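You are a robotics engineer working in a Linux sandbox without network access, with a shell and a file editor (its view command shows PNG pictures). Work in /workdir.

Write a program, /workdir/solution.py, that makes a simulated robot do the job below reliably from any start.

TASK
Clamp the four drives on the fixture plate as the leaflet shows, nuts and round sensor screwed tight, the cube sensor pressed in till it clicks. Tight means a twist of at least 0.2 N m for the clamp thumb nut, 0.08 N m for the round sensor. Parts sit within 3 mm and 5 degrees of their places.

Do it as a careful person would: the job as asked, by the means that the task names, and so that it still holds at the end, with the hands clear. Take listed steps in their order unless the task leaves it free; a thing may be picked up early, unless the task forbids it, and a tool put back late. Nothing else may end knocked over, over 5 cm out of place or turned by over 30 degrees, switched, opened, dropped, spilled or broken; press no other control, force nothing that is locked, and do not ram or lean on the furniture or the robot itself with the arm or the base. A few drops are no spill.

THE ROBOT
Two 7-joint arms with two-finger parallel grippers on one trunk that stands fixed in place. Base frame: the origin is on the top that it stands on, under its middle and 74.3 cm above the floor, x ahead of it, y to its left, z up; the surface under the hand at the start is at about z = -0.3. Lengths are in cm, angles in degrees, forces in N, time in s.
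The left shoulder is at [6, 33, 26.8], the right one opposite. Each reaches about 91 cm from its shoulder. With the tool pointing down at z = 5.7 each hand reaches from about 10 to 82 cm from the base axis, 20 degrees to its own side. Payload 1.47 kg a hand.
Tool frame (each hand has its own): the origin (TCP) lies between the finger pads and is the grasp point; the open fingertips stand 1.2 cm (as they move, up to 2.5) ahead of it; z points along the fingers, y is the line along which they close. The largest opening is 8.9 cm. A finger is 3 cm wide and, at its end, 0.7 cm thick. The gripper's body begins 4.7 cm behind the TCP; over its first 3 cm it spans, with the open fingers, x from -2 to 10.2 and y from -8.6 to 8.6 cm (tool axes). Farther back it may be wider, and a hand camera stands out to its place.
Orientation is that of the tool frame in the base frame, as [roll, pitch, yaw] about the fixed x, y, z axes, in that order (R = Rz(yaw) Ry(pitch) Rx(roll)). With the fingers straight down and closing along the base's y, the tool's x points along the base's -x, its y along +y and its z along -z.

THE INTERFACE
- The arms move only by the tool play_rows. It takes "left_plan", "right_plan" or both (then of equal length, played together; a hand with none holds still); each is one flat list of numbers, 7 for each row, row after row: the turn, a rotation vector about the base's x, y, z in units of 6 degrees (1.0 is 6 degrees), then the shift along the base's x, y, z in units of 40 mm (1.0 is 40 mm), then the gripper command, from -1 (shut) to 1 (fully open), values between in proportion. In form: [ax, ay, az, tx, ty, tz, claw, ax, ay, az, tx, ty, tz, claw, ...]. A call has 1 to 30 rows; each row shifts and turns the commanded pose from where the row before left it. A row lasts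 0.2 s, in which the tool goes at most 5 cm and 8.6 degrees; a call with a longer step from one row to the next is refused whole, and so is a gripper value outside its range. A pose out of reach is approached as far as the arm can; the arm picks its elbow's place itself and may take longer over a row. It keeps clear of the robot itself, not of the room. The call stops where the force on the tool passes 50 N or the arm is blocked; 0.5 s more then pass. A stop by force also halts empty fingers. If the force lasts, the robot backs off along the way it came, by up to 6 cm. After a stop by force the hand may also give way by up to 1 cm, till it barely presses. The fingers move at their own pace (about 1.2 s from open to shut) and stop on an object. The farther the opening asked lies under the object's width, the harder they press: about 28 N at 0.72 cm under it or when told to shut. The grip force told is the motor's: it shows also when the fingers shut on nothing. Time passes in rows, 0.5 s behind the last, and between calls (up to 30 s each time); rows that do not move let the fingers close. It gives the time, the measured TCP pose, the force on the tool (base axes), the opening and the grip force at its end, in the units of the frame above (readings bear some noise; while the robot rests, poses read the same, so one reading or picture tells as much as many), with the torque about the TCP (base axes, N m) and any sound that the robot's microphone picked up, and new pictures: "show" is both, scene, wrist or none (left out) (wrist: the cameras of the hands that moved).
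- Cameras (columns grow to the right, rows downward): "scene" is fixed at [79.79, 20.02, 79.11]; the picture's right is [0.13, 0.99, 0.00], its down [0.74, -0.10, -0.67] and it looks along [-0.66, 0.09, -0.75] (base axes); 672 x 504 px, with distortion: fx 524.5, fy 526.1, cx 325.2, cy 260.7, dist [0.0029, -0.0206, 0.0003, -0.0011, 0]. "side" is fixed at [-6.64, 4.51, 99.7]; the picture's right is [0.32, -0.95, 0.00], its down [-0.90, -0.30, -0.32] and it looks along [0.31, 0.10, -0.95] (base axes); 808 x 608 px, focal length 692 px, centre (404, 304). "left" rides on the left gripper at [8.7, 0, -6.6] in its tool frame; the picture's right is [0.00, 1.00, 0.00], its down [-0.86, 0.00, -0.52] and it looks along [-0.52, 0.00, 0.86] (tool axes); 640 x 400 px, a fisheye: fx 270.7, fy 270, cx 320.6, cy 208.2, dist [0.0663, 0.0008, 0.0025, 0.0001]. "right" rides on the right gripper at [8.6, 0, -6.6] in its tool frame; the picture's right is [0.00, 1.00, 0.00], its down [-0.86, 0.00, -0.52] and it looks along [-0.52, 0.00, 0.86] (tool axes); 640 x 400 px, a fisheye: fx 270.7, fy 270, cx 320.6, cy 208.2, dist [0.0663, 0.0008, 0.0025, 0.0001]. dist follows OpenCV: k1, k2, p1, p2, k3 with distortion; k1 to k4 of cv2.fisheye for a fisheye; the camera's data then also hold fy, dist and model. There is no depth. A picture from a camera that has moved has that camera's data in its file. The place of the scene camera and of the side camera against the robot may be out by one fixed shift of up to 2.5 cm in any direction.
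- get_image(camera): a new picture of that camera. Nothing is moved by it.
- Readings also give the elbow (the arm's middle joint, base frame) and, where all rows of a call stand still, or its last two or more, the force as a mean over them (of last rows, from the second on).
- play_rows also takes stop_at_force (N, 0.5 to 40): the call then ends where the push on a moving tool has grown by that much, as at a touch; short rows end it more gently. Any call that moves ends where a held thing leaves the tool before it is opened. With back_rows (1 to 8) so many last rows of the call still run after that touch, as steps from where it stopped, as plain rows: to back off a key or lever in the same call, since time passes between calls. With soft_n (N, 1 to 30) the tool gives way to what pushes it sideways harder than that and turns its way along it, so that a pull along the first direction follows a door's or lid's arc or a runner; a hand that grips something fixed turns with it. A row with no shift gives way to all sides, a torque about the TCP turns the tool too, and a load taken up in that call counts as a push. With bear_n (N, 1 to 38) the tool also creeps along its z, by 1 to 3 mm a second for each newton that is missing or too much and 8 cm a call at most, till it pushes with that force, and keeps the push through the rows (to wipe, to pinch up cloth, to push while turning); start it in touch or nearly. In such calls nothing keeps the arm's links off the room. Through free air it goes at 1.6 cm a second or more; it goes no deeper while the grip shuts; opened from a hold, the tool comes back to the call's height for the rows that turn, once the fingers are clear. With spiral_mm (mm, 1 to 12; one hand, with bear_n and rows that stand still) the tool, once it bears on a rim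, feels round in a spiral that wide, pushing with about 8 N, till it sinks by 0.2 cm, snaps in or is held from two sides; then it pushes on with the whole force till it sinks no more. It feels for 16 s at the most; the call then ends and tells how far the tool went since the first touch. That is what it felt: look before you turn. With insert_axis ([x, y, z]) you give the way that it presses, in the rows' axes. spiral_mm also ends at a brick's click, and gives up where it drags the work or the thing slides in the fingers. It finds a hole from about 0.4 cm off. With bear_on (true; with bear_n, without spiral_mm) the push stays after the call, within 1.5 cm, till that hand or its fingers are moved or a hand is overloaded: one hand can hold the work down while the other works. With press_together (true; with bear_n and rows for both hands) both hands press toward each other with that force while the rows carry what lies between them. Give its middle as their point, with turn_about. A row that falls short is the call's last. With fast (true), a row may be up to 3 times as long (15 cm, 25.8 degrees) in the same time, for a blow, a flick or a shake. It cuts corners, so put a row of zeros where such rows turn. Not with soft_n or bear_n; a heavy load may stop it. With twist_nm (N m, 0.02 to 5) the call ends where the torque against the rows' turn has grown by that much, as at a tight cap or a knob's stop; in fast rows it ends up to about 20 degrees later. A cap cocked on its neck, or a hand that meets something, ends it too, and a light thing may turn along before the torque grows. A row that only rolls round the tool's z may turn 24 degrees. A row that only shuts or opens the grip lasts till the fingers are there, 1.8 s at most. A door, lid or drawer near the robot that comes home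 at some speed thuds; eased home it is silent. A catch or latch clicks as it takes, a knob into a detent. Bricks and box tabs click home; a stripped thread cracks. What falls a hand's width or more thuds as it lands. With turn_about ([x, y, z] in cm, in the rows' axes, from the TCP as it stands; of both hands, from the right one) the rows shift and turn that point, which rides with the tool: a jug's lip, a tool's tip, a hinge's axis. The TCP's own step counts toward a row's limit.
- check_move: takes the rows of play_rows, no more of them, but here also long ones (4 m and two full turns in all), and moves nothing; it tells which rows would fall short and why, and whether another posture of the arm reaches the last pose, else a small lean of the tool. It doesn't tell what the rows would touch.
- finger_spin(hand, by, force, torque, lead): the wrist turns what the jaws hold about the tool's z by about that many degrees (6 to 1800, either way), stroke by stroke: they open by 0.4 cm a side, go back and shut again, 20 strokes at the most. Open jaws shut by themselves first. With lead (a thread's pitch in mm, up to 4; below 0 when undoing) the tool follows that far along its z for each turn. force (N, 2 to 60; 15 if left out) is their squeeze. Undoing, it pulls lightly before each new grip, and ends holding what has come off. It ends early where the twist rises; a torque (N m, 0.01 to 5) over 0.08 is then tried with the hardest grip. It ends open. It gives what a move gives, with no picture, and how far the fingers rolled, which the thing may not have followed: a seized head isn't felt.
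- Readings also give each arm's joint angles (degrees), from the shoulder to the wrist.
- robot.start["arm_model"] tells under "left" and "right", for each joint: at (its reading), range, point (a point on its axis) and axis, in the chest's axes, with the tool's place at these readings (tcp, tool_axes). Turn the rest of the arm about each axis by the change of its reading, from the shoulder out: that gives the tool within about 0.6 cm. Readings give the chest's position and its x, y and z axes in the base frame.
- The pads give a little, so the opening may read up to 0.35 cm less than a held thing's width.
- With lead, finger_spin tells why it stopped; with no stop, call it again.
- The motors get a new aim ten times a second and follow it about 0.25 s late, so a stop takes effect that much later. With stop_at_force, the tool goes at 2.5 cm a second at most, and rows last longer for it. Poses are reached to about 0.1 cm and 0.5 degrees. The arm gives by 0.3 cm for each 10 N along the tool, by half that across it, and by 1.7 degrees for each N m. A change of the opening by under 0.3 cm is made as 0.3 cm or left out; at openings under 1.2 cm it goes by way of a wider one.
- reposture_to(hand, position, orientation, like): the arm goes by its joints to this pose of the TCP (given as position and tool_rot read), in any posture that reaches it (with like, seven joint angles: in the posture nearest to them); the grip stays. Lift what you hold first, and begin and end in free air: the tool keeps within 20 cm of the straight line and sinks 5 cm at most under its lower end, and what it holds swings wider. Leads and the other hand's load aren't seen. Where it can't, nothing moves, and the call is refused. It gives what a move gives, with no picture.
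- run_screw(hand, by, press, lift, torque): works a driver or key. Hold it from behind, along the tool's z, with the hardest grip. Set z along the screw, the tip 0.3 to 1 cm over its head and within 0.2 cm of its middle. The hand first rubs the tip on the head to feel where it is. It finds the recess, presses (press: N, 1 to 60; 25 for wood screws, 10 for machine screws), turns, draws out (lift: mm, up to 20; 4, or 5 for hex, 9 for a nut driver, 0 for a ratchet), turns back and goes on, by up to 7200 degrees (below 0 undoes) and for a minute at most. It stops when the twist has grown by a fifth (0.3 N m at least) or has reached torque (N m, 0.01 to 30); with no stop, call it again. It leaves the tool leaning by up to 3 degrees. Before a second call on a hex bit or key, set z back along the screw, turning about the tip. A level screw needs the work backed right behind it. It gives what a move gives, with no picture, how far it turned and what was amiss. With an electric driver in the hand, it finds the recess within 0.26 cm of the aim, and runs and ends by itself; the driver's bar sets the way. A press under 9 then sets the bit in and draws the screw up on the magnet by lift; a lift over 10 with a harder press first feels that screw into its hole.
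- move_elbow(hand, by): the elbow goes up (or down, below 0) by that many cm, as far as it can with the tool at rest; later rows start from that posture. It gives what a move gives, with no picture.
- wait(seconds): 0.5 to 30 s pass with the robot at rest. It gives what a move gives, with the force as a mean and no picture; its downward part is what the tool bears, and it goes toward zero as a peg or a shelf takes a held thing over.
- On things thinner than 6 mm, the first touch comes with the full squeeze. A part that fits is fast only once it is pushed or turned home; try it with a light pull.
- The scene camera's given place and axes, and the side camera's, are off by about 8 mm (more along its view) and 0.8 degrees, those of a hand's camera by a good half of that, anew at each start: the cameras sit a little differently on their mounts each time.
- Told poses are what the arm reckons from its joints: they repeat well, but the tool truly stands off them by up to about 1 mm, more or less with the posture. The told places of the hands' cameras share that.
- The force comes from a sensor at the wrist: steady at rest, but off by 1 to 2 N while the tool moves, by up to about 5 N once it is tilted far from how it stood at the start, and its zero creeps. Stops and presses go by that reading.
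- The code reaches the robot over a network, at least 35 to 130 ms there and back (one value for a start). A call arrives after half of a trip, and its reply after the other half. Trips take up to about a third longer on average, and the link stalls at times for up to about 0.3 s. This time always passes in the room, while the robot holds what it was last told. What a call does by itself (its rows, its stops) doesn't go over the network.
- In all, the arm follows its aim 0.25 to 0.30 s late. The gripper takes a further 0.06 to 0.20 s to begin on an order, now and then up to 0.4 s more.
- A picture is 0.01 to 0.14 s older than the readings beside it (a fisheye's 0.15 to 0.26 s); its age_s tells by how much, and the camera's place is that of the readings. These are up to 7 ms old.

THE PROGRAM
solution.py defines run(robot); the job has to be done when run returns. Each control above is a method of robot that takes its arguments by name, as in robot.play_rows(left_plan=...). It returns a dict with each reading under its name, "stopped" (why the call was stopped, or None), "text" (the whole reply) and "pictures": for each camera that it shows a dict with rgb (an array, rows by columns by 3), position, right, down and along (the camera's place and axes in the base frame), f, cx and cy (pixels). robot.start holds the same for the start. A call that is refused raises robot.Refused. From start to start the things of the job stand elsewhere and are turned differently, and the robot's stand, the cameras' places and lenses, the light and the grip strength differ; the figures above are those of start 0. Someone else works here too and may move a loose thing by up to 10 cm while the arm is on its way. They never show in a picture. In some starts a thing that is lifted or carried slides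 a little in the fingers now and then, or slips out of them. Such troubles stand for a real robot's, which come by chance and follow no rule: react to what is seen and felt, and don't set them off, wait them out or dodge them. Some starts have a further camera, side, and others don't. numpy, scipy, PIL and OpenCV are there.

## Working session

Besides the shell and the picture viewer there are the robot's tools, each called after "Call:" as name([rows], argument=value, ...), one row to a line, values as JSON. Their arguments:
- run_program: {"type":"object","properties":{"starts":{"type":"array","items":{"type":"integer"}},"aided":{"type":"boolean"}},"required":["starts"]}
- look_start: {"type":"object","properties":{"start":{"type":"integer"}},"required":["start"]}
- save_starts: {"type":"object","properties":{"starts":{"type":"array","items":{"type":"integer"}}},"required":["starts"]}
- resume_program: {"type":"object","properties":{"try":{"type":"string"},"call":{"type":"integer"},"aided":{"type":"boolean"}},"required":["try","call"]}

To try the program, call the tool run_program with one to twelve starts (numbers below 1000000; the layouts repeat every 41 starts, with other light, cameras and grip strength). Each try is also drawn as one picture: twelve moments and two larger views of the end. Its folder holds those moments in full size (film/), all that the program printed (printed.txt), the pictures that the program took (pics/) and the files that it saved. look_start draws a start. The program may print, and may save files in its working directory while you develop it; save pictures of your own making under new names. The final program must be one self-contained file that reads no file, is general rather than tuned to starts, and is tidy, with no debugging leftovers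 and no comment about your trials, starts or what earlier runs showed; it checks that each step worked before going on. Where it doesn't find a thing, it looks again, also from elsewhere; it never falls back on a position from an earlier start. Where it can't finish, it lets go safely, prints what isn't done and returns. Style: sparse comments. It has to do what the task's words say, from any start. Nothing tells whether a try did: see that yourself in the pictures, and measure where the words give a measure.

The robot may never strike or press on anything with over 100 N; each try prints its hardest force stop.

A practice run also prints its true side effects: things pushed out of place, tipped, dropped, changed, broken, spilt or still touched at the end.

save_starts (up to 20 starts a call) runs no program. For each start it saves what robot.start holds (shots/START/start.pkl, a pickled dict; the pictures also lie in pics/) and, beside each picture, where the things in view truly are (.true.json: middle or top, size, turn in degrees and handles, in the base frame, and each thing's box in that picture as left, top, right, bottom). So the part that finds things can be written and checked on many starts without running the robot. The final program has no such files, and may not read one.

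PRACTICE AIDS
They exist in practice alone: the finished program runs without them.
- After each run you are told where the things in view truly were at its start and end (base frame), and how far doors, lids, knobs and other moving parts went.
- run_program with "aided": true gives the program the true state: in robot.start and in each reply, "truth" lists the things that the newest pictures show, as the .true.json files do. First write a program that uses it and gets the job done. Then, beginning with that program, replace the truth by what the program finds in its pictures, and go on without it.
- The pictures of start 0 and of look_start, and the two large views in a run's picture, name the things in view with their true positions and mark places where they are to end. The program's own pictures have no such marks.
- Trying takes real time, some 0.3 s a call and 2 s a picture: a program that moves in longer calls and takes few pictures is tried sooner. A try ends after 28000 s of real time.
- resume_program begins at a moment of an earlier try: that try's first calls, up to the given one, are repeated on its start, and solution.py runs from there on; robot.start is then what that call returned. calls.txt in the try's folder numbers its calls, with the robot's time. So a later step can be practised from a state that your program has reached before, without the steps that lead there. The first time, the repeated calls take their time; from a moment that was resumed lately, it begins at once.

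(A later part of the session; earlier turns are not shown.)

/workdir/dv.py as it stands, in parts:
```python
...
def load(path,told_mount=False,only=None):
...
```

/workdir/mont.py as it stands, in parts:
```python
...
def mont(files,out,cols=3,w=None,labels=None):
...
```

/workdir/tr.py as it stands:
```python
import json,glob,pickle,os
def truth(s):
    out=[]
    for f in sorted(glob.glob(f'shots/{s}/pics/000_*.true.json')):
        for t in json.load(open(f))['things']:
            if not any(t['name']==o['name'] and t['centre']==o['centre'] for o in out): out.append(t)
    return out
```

View /workdir/runs/041_start125/film.png

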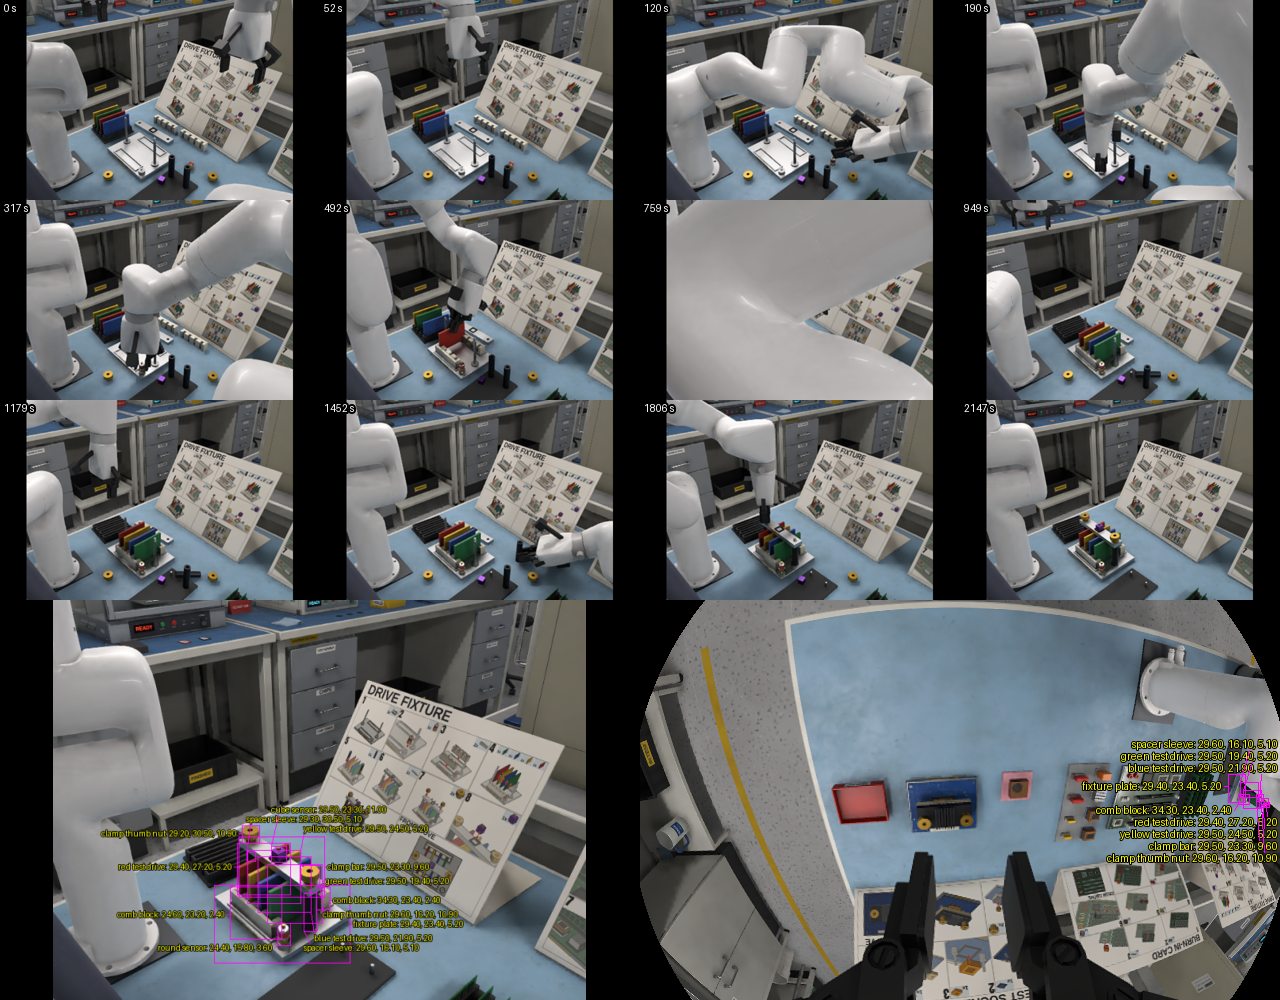

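```bash
cd /workdir && awk '$2>640 && $2<1600' runs/041_start125/calls.txt | awk '{printf "%s:%s:%s ", $1,int($2),substr($4,1,3)}' | fold -w 220 | head -40; cat runs/041_start125/pics/004_right.json | head -c 900; cat mont.py
```

```text
344:641:pla 345:643:pla 346:644:pla 347:646:pla 348:647:rep 349:649:pla 350:650:wai 351:650:get 352:653:rep 353:654:wai 354:654:get 355:656:rep 356:658:wai 357:658:get 358:663:rep 359:664:wai 360:664:get 361:676:rep 362:
677:wai 363:677:get 364:680:rep 365:682:wai 366:682:get 367:684:rep 368:685:wai 369:685:get 370:688:rep 371:689:wai 372:689:get 373:694:pla 374:697:rep 375:697:che 376:698:wai 377:699:get 378:700:rep 379:702:pla 380:703:
wai 381:703:get 382:705:rep 383:706:wai 384:706:get 385:708:rep 386:710:rep 387:711:rep 388:712:rep 389:713:rep 390:714:wai 391:714:get 392:720:rep 393:721:wai 394:721:get 395:733:rep 396:736:rep 397:739:rep 398:740:pla 
399:741:wai 400:742:get 401:744:rep 402:745:wai 403:745:get 404:746:rep 405:747:wai 406:748:get 407:750:rep 408:751:wai 409:752:get 410:754:rep 411:755:wai 412:755:get 413:757:rep 414:759:rep 415:760:wai 416:760:get 417:
761:rep 418:765:rep 419:768:rep 420:769:rep 421:773:rep 422:774:wai 423:774:get 424:776:rep 425:777:wai 426:777:get 427:780:rep 428:781:wai 429:781:get 430:783:rep 431:784:wai 432:784:get 433:787:rep 434:788:wai 435:788:
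get 436:791:rep 437:792:wai 438:792:get 439:806:rep 440:807:wai 441:807:get 442:809:rep 443:810:wai 444:810:get 445:813:rep 446:814:wai 447:814:get 448:816:rep 449:817:wai 450:817:get 451:828:rep 452:832:rep 453:836:rep 
454:837:wai 455:837:get 456:839:rep 457:840:wai 458:840:get 459:842:rep 460:843:wai 461:843:get 462:846:rep 463:847:wai 464:847:get 465:850:rep 466:851:wai 467:851:get 468:852:rep 469:854:rep 470:855:wai 471:855:get 472:
857:rep 473:860:rep 474:862:rep 475:863:rep 476:866:rep 477:867:wai 478:867:get 479:869:rep 480:870:wai 481:870:get 482:873:rep 483:874:wai 484:874:get 485:876:rep 486:877:wai 487:877:get 488:879:rep 489:880:wai 490:880:
get 491:883:rep 492:884:wai 493:884:get 494:900:rep 495:903:rep 496:906:rep 497:909:rep 498:910:wai 499:911:get 500:913:rep 501:914:wai 502:914:get 503:915:rep 504:916:wai 505:917:get 506:920:rep 507:921:wai 508:921:get 
509:923:rep 510:925:wai 511:925:get 512:926:rep 513:928:rep 514:929:wai 515:929:get 516:931:rep 517:933:rep 518:936:rep 519:938:rep 520:941:rep 521:944:rep 522:945:wai 523:945:get 524:948:rep 525:952:rep 526:953:rep 527:
954:wai 528:954:get 529:956:rep 530:957:wai 531:957:get 532:959:rep 533:961:wai 534:961:get 535:963:rep 536:965:wai 537:965:get 538:967:rep 539:968:wai 540:968:get 541:975:pla 542:977:rep 543:977:che 544:978:wai 545:978:
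get 546:980:rep 547:982:pla 548:983:wai 549:983:get 550:985:rep 551:986:wai 552:987:get 553:989:rep 554:990:wai 555:990:get 556:993:rep 557:994:wai 558:994:get 559:1006:rep 560:1010:rep 561:1013:rep 562:1014:wai 563:1014
:get 564:1016:rep 565:1017:wai 566:1017:get 567:1020:rep 568:1021:wai 569:1021:get 570:1025:rep 571:1026:wai 572:1026:get 573:1028:rep 574:1029:wai 575:1030:get 576:1031:rep 577:1033:rep 578:1034:wai 579:1034:get 580:103
6:rep 581:1038:rep 582:1042:rep 583:1043:rep 584:1046:rep 585:1048:wai 586:1048:get 587:1050:rep 588:1051:wai 589:1051:get 590:1053:rep 591:1055:wai 592:1055:get 593:1057:rep 594:1058:wai 595:1058:get 596:1061:rep 597:10
62:wai 598:1062:get 599:1064:rep 600:1066:wai 601:1066:get 602:1080:rep 603:1081:wai 604:1081:get 605:1083:rep 606:1084:wai 607:1084:get 608:1087:rep 609:1088:wai 610:1088:get 611:1090:rep 612:1091:wai 613:1091:get 614:1
102:rep 615:1105:rep 616:1109:rep 617:1110:wai 618:1110:get 619:1112:rep 620:1113:wai 621:1113:get 622:1115:rep 623:1116:wai 624:1116:get 625:1120:rep 626:1121:wai 627:1121:get 628:1123:rep 629:1124:wai 630:1124:get 631:
1126:rep 632:1128:rep 633:1129:wai 634:1129:get 635:1131:rep 636:1134:rep 637:1137:rep 638:1140:rep 639:1142:rep 640:1143:wai 641:1143:get 642:1145:rep 643:1146:wai 644:1146:get 645:1149:rep 646:1150:wai 647:1150:get 648
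:1152:rep 649:1154:wai 650:1154:get 651:1156:rep 652:1157:wai 653:1157:get 654:1159:rep 655:1161:wai 656:1161:get 657:1176:rep 658:1177:wai 659:1177:get 660:1179:rep 661:1180:wai 662:1180:get 663:1183:rep 664:1184:wai 66
5:1184:get 666:1187:rep 667:1188:wai 668:1188:get 669:1199:rep 670:1202:rep 671:1206:rep 672:1207:wai 673:1207:get 674:1209:rep 675:1210:wai 676:1210:get 677:1212:rep 678:1213:wai 679:1213:get 680:1216:rep 681:1217:wai 6
82:1217:get 683:1220:rep 684:1221:wai 685:1221:get 686:1222:rep 687:1224:rep 688:1225:wai 689:1225:get 690:1227:rep 691:1229:rep 692:1232:rep 693:1234:rep 694:1238:rep 695:1239:wai 696:1239:get 697:1241:rep 698:1242:wai 
699:1242:get 700:1245:rep 701:1246:wai 702:1246:get 703:1247:rep 704:1248:wai 705:1248:get 706:1250:rep 707:1252:wai 708:1252:get 709:1254:rep 710:1255:wai 711:1256:get 712:1271:rep 713:1272:wai 714:1272:get 715:1274:rep
 716:1275:wai 717:1275:get 718:1277:rep 719:1278:wai 720:1278:get 721:1281:rep 722:1283:wai 723:1283:get 724:1294:rep 725:1297:rep 726:1301:rep 727:1302:wai 728:1302:get 729:1304:rep 730:1305:wai 731:1305:get 732:1306:re
p 733:1308:wai 734:1308:get 735:1311:rep 736:1312:wai 737:1312:get 738:1315:rep 739:1316:wai 740:1316:get 741:1318:rep 742:1319:rep 743:1320:wai 744:1321:get 745:1324:rep 746:1326:rep 747:1329:rep 748:1330:rep 749:1332:r
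ep 750:1333:wai 751:1333:get 752:1335:rep 753:1336:wai 754:1337:get 755:1339:rep 756:1340:wai 757:1340:get 758:1343:rep 759:1344:wai 760:1344:get 761:1346:rep 762:1348:wai 763:1348:get 764:1350:rep 765:1351:wai 766:1352:
get 767:1368:pla 768:1371:rep 769:1373:rep 770:1375:rep 771:1377:rep 772:1378:rep 773:1379:che 774:1380:wai 775:1380:get 776:1385:pla 777:1386:wai 778:1387:get 779:1389:pla 780:1390:pla 781:1392:pla 782:1394:pla 783:1396
:rep 784:1396:che 785:1397:wai 786:1397:get 787:1403:pla 788:1404:wai 789:1404:get 790:1405:pla 791:1407:pla 792:1408:pla 793:1411:pla 794:1412:wai 795:1412:get 796:1414:pla 797:1417:pla 798:1420:rep 799:1420:che 800:142
2:wai 801:1422:get 802:1427:pla 803:1428:wai 804:1428:get 805:1430:pla 806:1432:pla 807:1434:pla 808:1436:pla 809:1438:rep 810:1439:rep 811:1439:che 812:1441:wai 813:1441:get 814:1446:pla 815:1447:wai 816:1447:get 817:14
49:pla 818:1452:pla 819:1453:pla 820:1455:pla 821:1456:wai 822:1456:get 823:1458:pla 824:1461:pla 825:1464:rep 826:1466:rep 827:1467:rep 828:1470:rep 829:1472:rep 830:1472:che 831:1473:wai 832:1473:get 833:1478:pla 834:1
479:wai 835:1479:get 836:1482:pla 837:1483:pla 838:1485:pla 839:1488:pla 840:1490:rep 841:1490:che 842:1491:wai 843:1491:get 844:1493:pla 845:1494:wai 846:1494:get 847:1496:pla 848:1501:pla 849:1502:pla 850:1505:pla 851:
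1506:wai 852:1506:get 853:1507:pla 854:1509:pla 855:1513:rep 856:1516:rep 857:1519:rep 858:1520:rep 859:1520:che 860:1521:wai 861:1521:get 862:1526:pla 863:1527:wai 864:1527:get 865:1530:pla 866:1531:pla 867:1533:pla 868
:1535:pla 869:1536:rep 870:1536:che 871:1538:wai 872:1538:get 873:1539:pla 874:1541:wai 875:1541:get 876:1542:pla 877:1547:pla 878:1548:pla 879:1551:pla 880:1552:wai 881:1552:get 882:1553:pla 883:1556:pla 884:1557:rep 88
5:1559:rep 886:1561:rep 887:1563:rep 888:1567:rep 889:1567:che 890:1568:wai 891:1568:get 892:1573:pla 893:1574:wai 894:1574:get 895:1577:pla 896:1578:pla 897:1580:pla 898:1582:pla 899:1585:rep 900:1585:che 901:1586:wai 9
02:1586:get 903:1588:pla 904:1589:wai 905:1589:get 906:1590:pla 907:1593:pla 908:1594:pla 909:1595:pla 910:1597:pla 911:1598:pla {"position": [26.0, -12.0, 35.92], "right": [-0.1712, 0.9853, -0.0047], "down": [0.9299, 0.1632, 0.3297], "along": [0.3255, 0.052, -0.9441], "f": 270.7, "cx": 320.6, "cy": 208.2, "fy": 270.0, "dist": [0.0663, 0.0008, 0.0025, 0.0001], "model": "fisheye", "age_s": 0.206}import sys, cv2, numpy as np
def mont(files,out,cols=3,w=None,labels=None):
    ims=[cv2.imread(f) if isinstance(f,str) else f for f in files]
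    if w: ims=[cv2.resize(i,(w,int(i.shape[0]*w/i.shape[1])),interpolation=cv2.INTER_AREA if w<i.shape[1] else cv2.INTER_CUBIC) for i in ims]
    H=max(i.shape[0] for i in ims);W=max(i.shape[1] for i in ims)
    rows=(len(ims)+cols-1)//cols
    o=np.zeros((rows*H,cols*W,3),np.uint8)
    for k,i in enumerate(ims):
        i=i.copy()
        if labels: cv2.putText(i,str(labels[k]),(3,14),0,0.5,(0,0,255),1)
        o[k//cols*H:k//cols*H+i.shape[0],k%cols*W:k%cols*W+i.shape[1]]=i
    cv2.imwrite(out,o)
if __name__=='__main__':
    mont(sys.argv[4:],sys.argv[1],int(sys.argv[2]),int(sys.argv[3]) or None,[f[-24:] for f in sys.argv[4:]])
```

```bash
cd /workdir && cat src/h_finding.py
```

```text
from g_motion import *  #dev


# ---------------------------------------------------------------- finding things

LAYER = 0.6
# Each kind's telling paint, the least score of a true fit, and the sides that can face up, the usual one first.
LOOKS = {
    "plate": ("pale", 0.35, [Z]),
    "board": ("dark", 0.45, [Z]),
    "rack": ("dark", 0.35, [Z]),
    "full board": ("dark", 0.4, [Z]),
    "full rack": ("blue", 0.25, [Z]),
    "comb": ("cream", 0.35, [Z, Y, -Y, -Z, X, -X]),
    "bar": ("pale", 0.36, [Z, -Z, Y, X]),
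    "sleeve": ("black", 0.24, [Z, X]),
    "nut": ("brass", 0.35, [Z, -Z, X]),
    "round": ("maroon", 0.3, [unit((0, 1, -0.05)), Z]),
    "cube": ("purple", 0.3, [X, Z]),
    **{colour: ("brass" if colour == "yellow" else colour, 0.25, [Z, X, -X, Y, -Y]) for colour in DRIVES},
}
# Turns after which a part looks nearly the same.
DOUBLES = {
    "cube": [turn(X, 90), turn(X, 180), turn(X, 270), turn(Y, 90), turn(Y, 270)],
    **dict.fromkeys(("comb",) + DRIVES, [turn(axis, 180) for axis in (X, Y, Z)]),
    **dict.fromkeys(("round", "nut", "bar"), [turn(Y, 180)]),
    **dict.fromkeys(("plate", "full board", "full rack"), [turn(Z, 180)]),
}


def likeness(part, fit):
    """1 or more where a fit shows the part. Shadows are as black as a sleeve; an upright round sensor shows little."""
    share, upright = fit.score / LOOKS[part.kind][1], abs(fit.pose[2, 2]) > 0.94
    if part.kind == "sleeve":
        return min(share, fit.edges / (0.42 if upright else 0.56))
    return share * (2.7 if part.kind == "round" and upright else 1)


def confirms(part, fit):
    """Where a part is expected, clear edges make up for colours dulled by shade or glare."""
    if part.kind == "plate":
        return fit.edges > 0.45 or fit.edges > 0.3 and fit.paint > 0.45
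    if part.kind == "bar" and abs(fit.pose[2, 0]) > 0.9:
        return fit.edges > 0.34
    return likeness(part, fit) > (0.5 if fit.edges > 0.4 else 1)


def resting(shape, up):
    """The shape's pose with this side up, over the origin and touching z = 0."""
    T = pose(R=Rotation.align_vectors([Z], [up])[0].as_matrix()) @ pose(-shape.centre)
    return shift(z=-apply(T, shape.corners)[:, 2].min()) @ T


def on_grid(level):
    return np.dstack([GRID, np.full(GRID.shape[:2], level)])


class Census:
    """For points over the bench, the share of some views in which they show each paint."""

    def __init__(self, views, world):
        self.views, self.world, self.level = views, world, world.level
        self.layers = {}

    def share(self, paint, layer):
        if layer not in self.layers:
            P, shown, total = on_grid(self.level + layer * LAYER), 0, 0.3
            for view in self.views:
                pixels = view.project(P)
                at = view.index(pixels)
                closeness = np.minimum(40 / norm(P - view.eye), 1.3)
                weight = np.float32(view.open_area[at] * view.frames(pixels) * closeness ** 3)
                shown, total = shown + np.array([mask[at] * weight for mask in view.masks.values()]), total + weight
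            self.layers[layer] = dict(zip(self.views[0].masks, np.float16(shown / total)))
        return np.float32(self.layers[layer][paint])

    def guesses(self, part, up, base, area, count):
        """The poses, with this side up at this height, at which the colours suit a part best."""
        shape, paint, rng = part.shape, LOOKS[part.kind][0], np.random.default_rng(0)
        T = shift(z=base) @ resting(shape, up)
        P, N, colours = apply(T, shape.skin), shape.skin_normals @ T[:3, :3].T, shape.skin_paints
        upper = (N[:, 2] > 0.5) | (P[:, 2] > max(base + 3, P[:, 2].max() - 1.5))
        telling = np.flatnonzero(upper & np.isin(colours, list(self.views[0].masks)))
        inside = [(P[i], colours[i]) for i in rng.permutation(telling)[:70]]
        top = P[colours == paint, 2].max()
        ring = (P + 0.8 * N)[(np.abs(N[:, 2]) < 0.5) & (P[:, 2] <= top)]
        if part.kind == "round" and up[2] > 0.5:
            # Slanted views show an upright band in front of the foot of its axis.
            inside, top = [((base + z) * Z, colour) for z, colour in ((0, paint), (LAYER, paint), (3, "olive"))], base
        ring = ring[body_distance(apply(inv(T), ring) - shape.centre, shape.half, shape.is_round) > 0.5]
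        ring = rng.permutation(ring) * [1, 1, 0] + top * Z
        side = np.round(np.arctan2(*(ring[:, :2] / np.abs(ring[:, :2]).max(0)).T) / (np.pi / 2)) % 4

        likely = ndimage.maximum_filter(self.share(paint, round(top / LAYER)), 4 * int(shape.half.max()) + 3)
        cells = np.argwhere(area & (likely > min(0.35, 0.6 * likely[area].max(initial=0))))
        yaws = np.arange(0, 360, 7.5 if np.ptp(P[:, :2]) > 5 else 22.5)

        def shown(probes):
            total = np.zeros((len(cells), len(yaws)), np.float32)
            for point, its_paint in probes:
                padded = np.pad(self.share(its_paint, round(point[2] / LAYER)), 40)
                steps = np.round((spin(2, np.radians(yaws)) @ point)[:, :2] / CELL).astype(int)
                stride = [padded.shape[1], 1]
                total += padded.ravel()[((cells + 40) @ stride)[:, None] + steps @ stride]
            return total / len(probes)

        beside = [shown([(p, paint) for p in ring[side == k][:12]]) for k in set(side)]
        scores = shown(inside) - 0.4 * (sum(beside) / len(beside) + functools.reduce(np.maximum, beside))
        found = []
        while len(found) < count and scores.max(initial=0) > 0.08:
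            i, k = np.unravel_index(scores.argmax(), scores.shape)
            found.append((scores[i, k], flat(*GRID[tuple(cells[i])], self.level, yaws[k]) @ T))
            alike = (np.abs(wrap(yaws - yaws[k], 180)) < 35) | (shape.is_round and abs(up[2]) > 0.5)
            scores[np.ix_(norm(cells - cells[i]) * CELL < max(1.5, 0.5 * shape.half.max()), alike)] = 0
        return found

    def likely_poses(self, part, ups, bases, near):
        world, shape = self.world, part.shape
        area = ndimage.binary_dilation(world.bench if world.bare is None else world.bare > 0, iterations=3)
        area &= world.robot_distance(on_grid(self.level + 1)) > 0
        if near is not None:
            area &= norm(GRID - near[:2]) < 22
        for twin in world.placed([part]):
            if twin.kind == part.kind:
                area &= norm(GRID - twin.centre[:2]) > 1.5
        guesses = []
        for base in bases:
            to_parts = world.part_distance(on_grid(self.level + base)[area], [part])
            cells = np.argwhere(area)[to_parts < (0.7 if base else np.inf)]
            for up in ups:
                middle = on_grid(self.level + base)[tuple(cells.T)] + apply(resting(shape, up), shape.centre)
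                free = np.zeros_like(area)
                in_holder = up[2] > 0.5 and base == HOLDER_FLOORS.get(part.kind)
                free[tuple(cells.T)] = (world.part_distance(middle, [part]) > shape.half.min() - 0.7) | in_holder
                guesses += self.guesses(part, up, base, free, 2 if base else 5)
        guesses.sort(key=lambda guess: -guess[0])
        self.note = [round(float(g[0]), 2) for g in guesses[:3]], [], None  #dev
        poses = [T for score, T in guesses[:6 if len(ups) == 1 else 24] if score > 0.35 * guesses[0][0]]
        return [A for T in poses for A in doubles(part, T) if part.kind == "round" or tilt_of(inv(T) @ A) < 1]

    def find(self, part, ups, bases, near=None):
        """Looks for a part on the given sides and heights; sets its pose and tells whether it was found."""
        world, shape, others, size = self.world, part.shape, self.world.around(part), part.shape.half.max()

        def merit(fit):
            return likeness(part, fit) * min(1, fit.evidence / (30 * size))

        def ranked(poses):
            spread = leeway(0.3, 0.3, 8 / size, min(10, 20 / size))
            fits = (Fit(best_views(self.views, shape, T, others, 4), shape, T, spread, others) for T in poses)
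            return sorted((f for f in fits if f.evidence > 15), key=merit, reverse=True)

        fits = ranked(self.likely_poses(part, ups, bases, near))
        if len(ups) > 1:
            fits += ranked([A @ about(shape.centre, turn(axis, angle))
                            for fit in fits[:3] for A in doubles(part, fit.pose)[:4]
                            for axis in (X, Y, Z) if abs(A[2, :3] @ axis) < 0.7 for angle in (-26, -13, 13, 26)])
        best = max((f for f in fits if world.supports(part, f.pose)), key=merit, default=None)
        self.fits = [f for f in fits if world.supports(part, f.pose)]  #dev
        if not best:
            return False
        best = settle_double(best_views(self.views, shape, best.pose, others, 7), part, best.pose, others)
        self.note = self.note[0], sorted(round(float(f.score), 2) for f in self.fits)[:-6:-1], best  #dev
        if likeness(part, best) < 1 or not world.supports(part, best.pose):
            # The likeliest place on the whole bench is worth a closer look.
            if near is None and likeness(part, best) > 0.6:
                part.last_seen = apply(best.pose, shape.centre)
            return False
        if part.kind == "plate" and world.clutter is None:
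            world.level = best.pose[2, 3]
        part.lay(world.settled(part, best.pose))
        return True


def best_views(views, shape, T, others, count):
    P = apply(T, shape.skin[::len(shape.skin) // 40])
    worth = [view.sees(P, others).mean() / norm(view.eye - P.mean(0)) ** 2 for view in views]
    return [views[i] for i in np.argsort(worth)[::-1][:count]]


def pin_tint(views, shape, T, others):
    """How brassy the pictures are where a sensor in this pose has its pin."""
    pin, tints = np.array([[0, 0, 2 * shape.half[2] - 0.25]]), []
    for view in views:
        if view.sees(apply(T, pin), others)[0] and not shape.solids[0].hides(pin, apply(inv(T), view.eye))[0]:
            r, g, b = np.log(view.lookup(view.image, view.project(apply(T, pin[0]))) + 8)
            tints.append((r + g) / 2 - b + 0.2)
    return np.sum(tints) / (len(tints) + 0.5)


def marks_seen(views, shape, T, others):
    """How far the pictures lack a drive's own colour where, in this pose, it has its label and its connector."""
    total = 0.0
    for view, (mark, normal) in itertools.product(views, zip(shape.solids[1:], (-X, Y))):
        P = apply(T, mark.centre + 0.4 * (np.r_[mark.low, mark.high] - mark.centre))
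        facing = unit(view.eye - P[0]) @ T[:3, :3] @ normal
        if facing > 0.2:
            coloured = view.lookup(view.masks[shape.solids[0].paint], view.project(P))
            total += facing * np.mean(view.sees(P, others) * (0.5 - coloured))
    return total


def doubles(part, T):
    pivot = part.shape.solids[0].centre if part.kind == "cube" else part.shape.centre
    return [T] + [T @ about(pivot, double) for double in DOUBLES.get(part.kind, [])]


def settle_double(views, part, T, others, known=False):
    """The fit at the right one of the poses in which a part looks nearly the same."""
    shape = part.shape
    spread = leeway(0.12, 0.12, 4 / shape.half.max(), 4 / shape.half.max())

    def merit(A):
        if part.kind == "cube":
            return pin_tint(views, shape, A, others)
        if part.kind in DRIVES:
            return marks_seen(views, shape, A, others) + 0.3 * A[2, 2] + (A is T) * (0.45 if known else 0.04)
        if part.kind == "plate":
            return Fit(views, BOSS_SHAPE, A, leeway(0.05, 0.05, 0.1, 0.1), others).edges
        return Fit(views, shape, A, spread, others).total

    settle_double.note = sorted(round(merit(A), 2) for A in doubles(part, T))[::-1][:2]  #dev
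    return Fit(views, shape, max(doubles(part, T), key=merit), spread, others)


def bench_seen(census):
    """The cells that show the bench or a known part on it."""
    world = census.world
    shown = ndimage.binary_opening(census.share("bench", 0) > 0.22, iterations=2)
    patches, _ = ndimage.label(shown | (world.part_distance(on_grid(world.level + 0.3)) < 0.8))
    sure = ndimage.binary_erosion(census.share("bench", 0) > 0.7, iterations=4)
    return np.isin(patches, patches[sure])


def outline_bench(census):
    seen = bench_seen(census)
    outline = cv2.convexHull(np.int32(np.argwhere(seen)[:, ::-1]))
    bench = census.world.bench = cv2.fillConvexPoly(np.zeros(seen.shape, np.uint8), outline, 1) > 0
    census.world.inland = (ndimage.distance_transform_edt(bench) - ndimage.distance_transform_edt(~bench)) * CELL


def map_bench(census):
    """Notes where the leaflets and unknown things stand, and where the bench is bare."""
    world, seen = census.world, bench_seen(census)
    far = GRID[..., 0] > LEAFLET_NEAREST
    behind = far & (np.cumsum(seen[::-1], 0)[::-1] == 0) & (GRID[..., 1] < GRID[seen & far, 1].max())
    behind = ndimage.binary_opening(behind, np.ones((1, 15)))
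    world.leaflets = ndimage.distance_transform_edt(~behind, (CELL * np.cos(LEAFLET_LEAN), CELL)) - CELL / 2
    strange = world.bench & ~seen & (world.leaflets > 1) & (world.robot_distance(on_grid(world.level)) > 1)
    strange = ndimage.binary_opening(strange, np.ones((9, 9)))
    world.clutter = ndimage.distance_transform_edt(~strange) * CELL - CELL / 2
    world.bare = ndimage.distance_transform_edt(np.pad(world.bench & ~strange & ~behind, 1))[1:-1, 1:-1] * CELL
```

```bash
cd /workdir && python3 - <<'E'
import glob,cv2,json,numpy as np
from mont import mont
ims=[];L=[]
for n in (351,354,357,360,363,366,369,372):
    f=glob.glob(f'runs/041_start125/pics/{n}_*.png')[0]
    j=json.load(open(f[:-3]+'json'))
    P=np.array([31,8,1.5])-np.array(j['position']);R=np.array([j['right'],j['down'],j['along']]);c=R@P
    r=np.hypot(*c[:2]);th=np.arctan2(r,c[2]);td=th*(1+.0663*th*th)
    u=j['cx']+j['f']*td*c[0]/r;v=j['cy']+j['f']*td*c[1]/r
    im=cv2.imread(f);im=cv2.getRectSubPix(im,(160,130),(float(u),float(v)));ims.append(im);L.append(n)
mont(ims,'v/a.png',4,400,L)
E
```

```text
Traceback (most recent call last):
  File "<stdin>", line 5, in <module>
IndexError: list index out of range
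```

View /workdir/v/a.png

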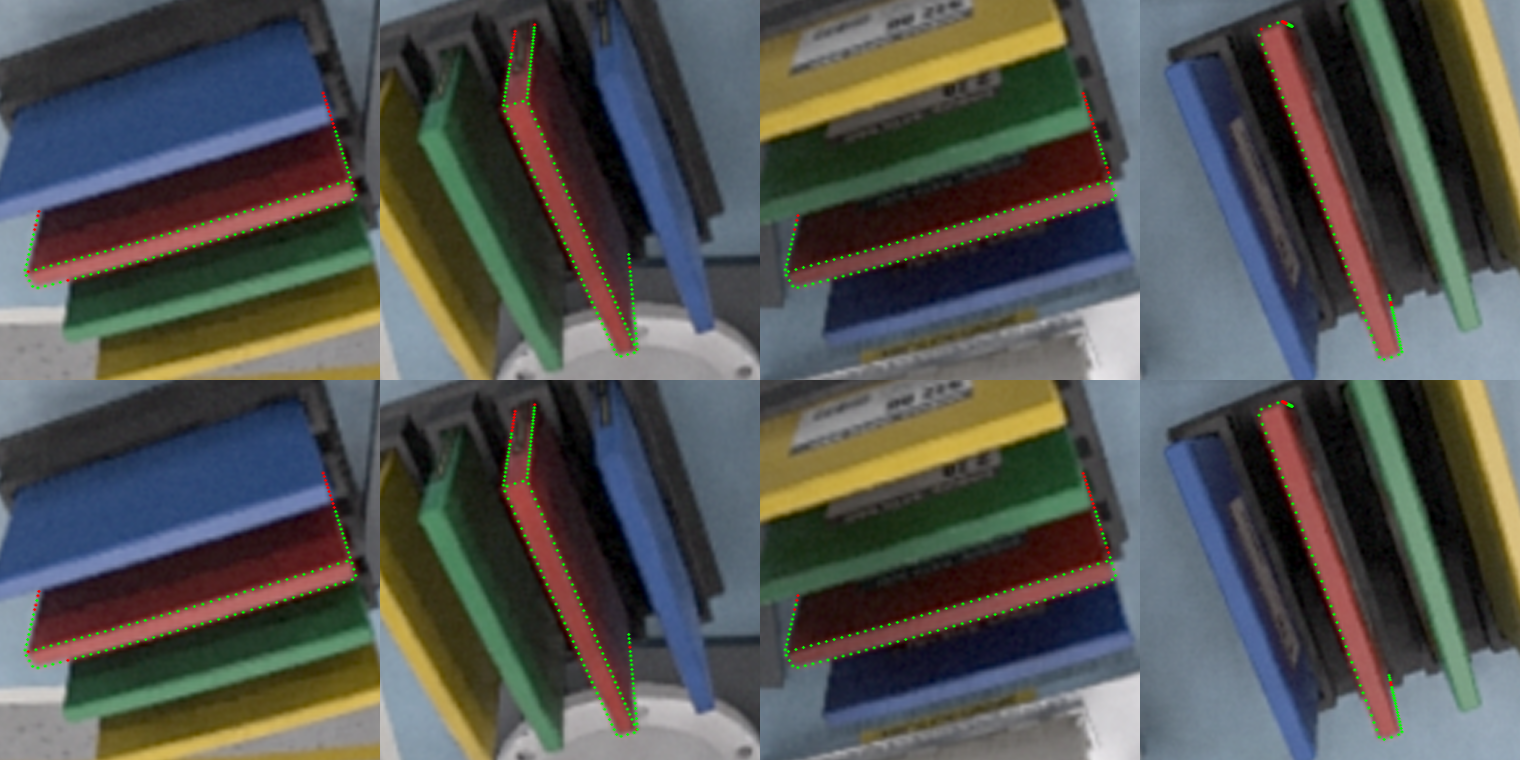

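```bash
cd /workdir && ls runs/041_start125/pics/*.png | sed 's/.*\///; s/.png//; s/_right/r/; s/_left/l/' | sort -n | tr '\n' ' ' | cut -c1-1300
```

```text
000_scene 000_side 000l 000r 004r 008r 011r 016r 020r 025r 033l 036l 040l 043l 047l 050l 058l 062l 073l 077l 084l 098r 102r 111r 115r 158r 168l 171l 180l 183l 205l 209l 219r 222r 231r 234r 247r 251r 260l 263l 271l 274l 281l 285l 290l 293l 302l 305l 311l 315l 320l 324l 332l 335l 345l 349l 354l 357l 365l 369l 375l 379l 384l 387l 396l 399l 402l 405l 408l 412l 415l 418l 423l 427l 430l 444l 448l 454r 457r 460r 463r 466r 471r 478l 481l 484l 487l 490l 493l 497l 500l 503l 506l 511r 514r 517r 520r 524r 528r 535l 538l 541l 544l 547l 550l 557r 560r 563r 566r 569r 573r 581l 587l 590l 593l 596l 599l 604l 608l 611l 614l 617l 623r 626r 629r 632r 635r 639r 646l 649l 652l 655l 659l 662l 665l 668l 671l 674l 679r 682r 685r 689r 692r 696r 703l 706l 709l 712l 715l 718l 721l 725l 728l 731l 736r 739r 742r 745r 748r 752r 759l 763l 766l 769l 772l 775l 778l 781l 784l 787l 792r 795r 799r 802r 805r 809r 816l 819l 822l 825l 828l 831l 841r 844r 852r 855r 861r 867r 870r 879r 882r 889r 899l 902l 910l 913l 919l 928r 931r 940r 943r 949r 959l 962l 970l 973l 982l 990l 993l 1006l 1009l 1022l 1027l 1030l 1038l 1041l 1054l 1059l 1062l 1070l 1073l 1079l 1085l 1088l 1098l 1101l 1107l 1113l 1116l 1125l 1128l 1150l 
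```

```bash
cd /workdir && cat > crop.py <<'E'
import glob,cv2,json,sys,numpy as np
from mont import mont
run=sys.argv[1];Pt=np.array(eval(sys.argv[2]),float);ns=list(map(int,sys.argv[3:]))
calls=[int(l.split()[0]) for l in open(f'runs/{run}/calls.txt') if 'get_image' in l]
fs=sorted((f for f in glob.glob(f'runs/{run}/pics/*.png') if '/000_' not in f),key=lambda f:int(f.split('/')[-1].split('_')[0]))
M=dict(zip(calls,fs));ims=[]
for n in ns:
    f=M[n];j=json.load(open(f[:-3]+'json'))
    P=Pt-np.array(j['position']);R=np.array([j['right'],j['down'],j['along']]);c=R@P
    r=np.hypot(*c[:2]);th=np.arctan2(r,c[2]);td=th*(1+.0663*th*th)
    u=j['cx']+j['f']*td*c[0]/r;v=j['cy']+j['f']*td*c[1]/r
    ims.append(cv2.getRectSubPix(cv2.imread(f),(170,140),(float(u),float(v))))
mont(ims,'v/a.png',4,340,ns)
E
python3 crop.py 041_start125 31,8,1.5 351 354 357 360 363 366 369 372
```

```text
(no output)
```

View /workdir/v/a.png

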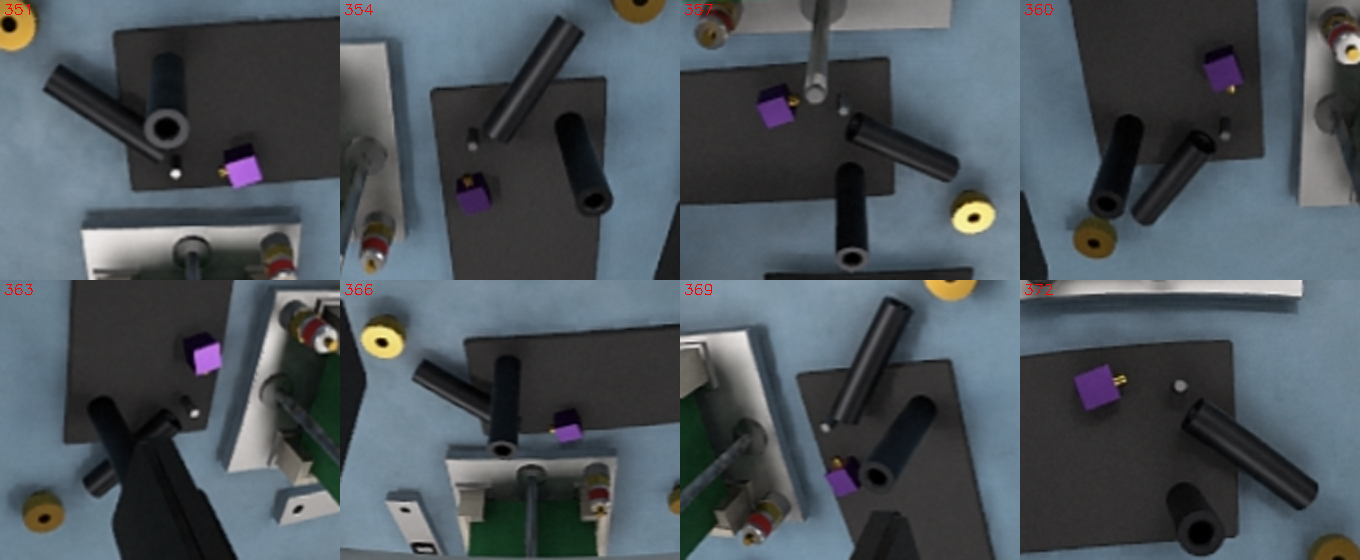

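```bash
cd /workdir && cat t80.py; cat dv.py | head -60
```

```text
from dv import *
import re,json,resource
# replay a survey from the log and pictures alone; peak memory
path=sys.argv[1]
J=Job(Rb);H={h.name:h for h in J.hands};R=J.hands[0].readings
L=[l for l in open(path+'/log.txt') if ' repost ' in l]
calls=[l.split() for l in open(path+'/calls.txt')]
shots=[int(c[0]) for c in calls if c[3]=='get_image']
pics=[f for f in sorted(glob.glob(path+'/pics/*.png')) if not os.path.basename(f).startswith('000_')]
V=[]
for n,f in list(zip(shots,pics))[:15]:
    for l in L:
        m=re.match(r'\s+#(\d+) \S+ (.) repost\s+p(\S+) r(\S+) .* q(\S+)',l)
        if int(m[1])<n:
            h='left' if m[2]=='l' else 'right'
            R[h+'_position'],R[h+'_tool_rot'],R[h+'_joint angles']=eval(m[3]),eval(m[4]),eval(m[5])
    p=json.load(open(f[:-3]+'json'));p['rgb']=cv2.imread(f)[...,::-1].copy()
    V.append(View(p,H['left' if 'left' in os.path.basename(f) else 'right']))
S=J.scout;S.tour=lambda:V[:11];S.circle=lambda p:V[11:]
f0=Census.find
def f(self,part,*a):
    t=time.process_time();r=f0(self,part,*a);print(part.name,r,'%.1fs'%(time.process_time()-t),rss(),flush=True);return r
Census.find=f;print(rss());t=time.process_time();S.survey();print(time.process_time()-t,rss())
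if sys.argv[2:]:
    c=Census(V[:11],J.world)
    for p in J.world.parts[1:]:
        T,p.pose=p.pose,None;c.find(p,LOOKS[p.kind][2],ANY_FLOOR);p.pose=T
import sys,pickle,time,glob,os;sys.path.insert(0,'src')
import importlib
globals().update({k:v for k,v in importlib.import_module(sorted(os.path.basename(f)[:-3] for f in glob.glob('src/[a-z]_*.py'))[-1]).__dict__.items() if not k.startswith('__')})
from d_vision import *
from mont import mont
import tr
exec(open('dev_truth.py').read())
np.set_printoptions(linewidth=200,suppress=True,precision=3)
class Rb: start=pickle.load(open('shots/0/start.pkl','rb'))
def load(path,told_mount=False,only=None):
    D=pickle.load(open(path+'/views.pkl','rb'));R=dict(Rb.start);W=World();H={h:Hand(Rb,h,R,W) for h in HANDS};H['left'].other=H['right'];H['right'].other=H['left'];V=[]
    pics=[f for f in sorted(glob.glob(path+'/pics/*.png'),key=lambda f:int(os.path.basename(f).split('_')[0])) if not os.path.basename(f).startswith('000_')]
    for i,d in enumerate(D):
        if only and not only(i,d,D): V.append(None);continue
        if 'rgb' not in d['pic']: d['pic']['rgb']=cv2.imread(pics[i-len(D)])[...,::-1].copy()
        h=d['hand'];a=H[h]
        for k in HANDS: R[k+'_joint angles']=d['q'][k]
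        R[h+'_position']=d['tool'][:3,3];R[h+'_tool_rot']=Rotation.from_matrix(d['tool'][:3,:3]).as_euler('xyz',degrees=True);R[h+'_gripper_width']=d['opening']
        a.load=d['load'] and Part(d['parts'][d['load']][0],d['load']);a.held=d['held']
        if told_mount: a.mount=d['mount'];a.gains=d.get('gains',a.gains)
        v=View(d['pic'],a);v.d=d;V.append(v)
    for a in H.values(): a.load=None
    return W,H,V
def things(V):
    out=[]
    for v in V:
        for t in v.d['truth'] or []:
            if not any(t['name']==o['name'] and norm(np.subtract(t['centre'],o['centre']))<.3 for o in out): out.append(t)
    return out
def overlay(v,shape,T,others=(),size=380,half=None,found=False):
    o=Outline(v,shape,T,others,0)
    u=v.project(apply(T,shape.corners)) if not o.count else o.pixels
    c=(u.min(0)+u.max(0))/2;half=half or np.ptp(u,axis=0).max()/2+8;k=size/2/half
    im=cv2.warpAffine((255*(v.rgb[...,::-1]/255.)**.7).astype(np.uint8),np.array([[k,0,size/2-k*c[0]],[0,k,size/2-k*c[1]]]),(size,size),flags=cv2.INTER_CUBIC)
    if o.count:
        for p,a in zip(o.pixels,o.agreement(np.zeros(6),1).max(1)): cv2.circle(im,tuple((((p-c)*k+size/2)*16).astype(int).tolist()),14,(0,255,0) if a>.4 else (0,0,255),-1,cv2.LINE_AA,4)
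    return im
def loadcal(s):
    W,H,V=load(f'runs/010_start{s}');f=f'runs/010_start{s}/cal.pkl'
    if not os.path.exists(f): c=calibrate(V);pickle.dump((c,{k:(h.mount,h.gains) for k,h in H.items()}),open(f,'wb'))
    c,m=pickle.load(open(f,'rb'))
    for k,h in H.items(): h.mount,h.gains=m[k]
    return W,H,V,c
def world_at(W,v,skip=None):
    W.parts=[];W.level=v.d['level']
    for n,(k,T) in v.d['parts'].items():
        p=Part(k,n);W.parts.append(p)
        if T is not None and n!=skip: p.lay(T)
    return next((p for p in W.parts if p.name==skip),None)
def state(run,s,tag):
    st=[x for x in pickle.load(open(f'runs/{run}_start{s}/states.pkl','rb')) if x['tag']==tag][0]
    J=Job(Rb);W=J.world;W.level=st['level'];W.leaflets,W.bench,W.clutter,W.bare=[np.pad(m,((0,0),(GRID.shape[1]-m.shape[1],0)),'edge') for m in st['maps']];W.inland=(ndimage.distance_transform_edt(W.bench)-ndimage.distance_transform_edt(~W.bench))*CELL
    W.parts+=[Part(k,n) for k,n,_,_ in st['parts'][len(W.parts):]]
    for p,(k,n,T,l) in zip(W.parts,st['parts']): p.pose,p.last_seen=T,l
    for a,x in zip(J.steps,st['steps']):
        a.done,a.fastened=x
        if a.done: J.scout.build_in(a)
    return J,W,next(a for a in J.steps if a.part.name==tag)
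def tight(W,p,T,g):
    r=[]
```

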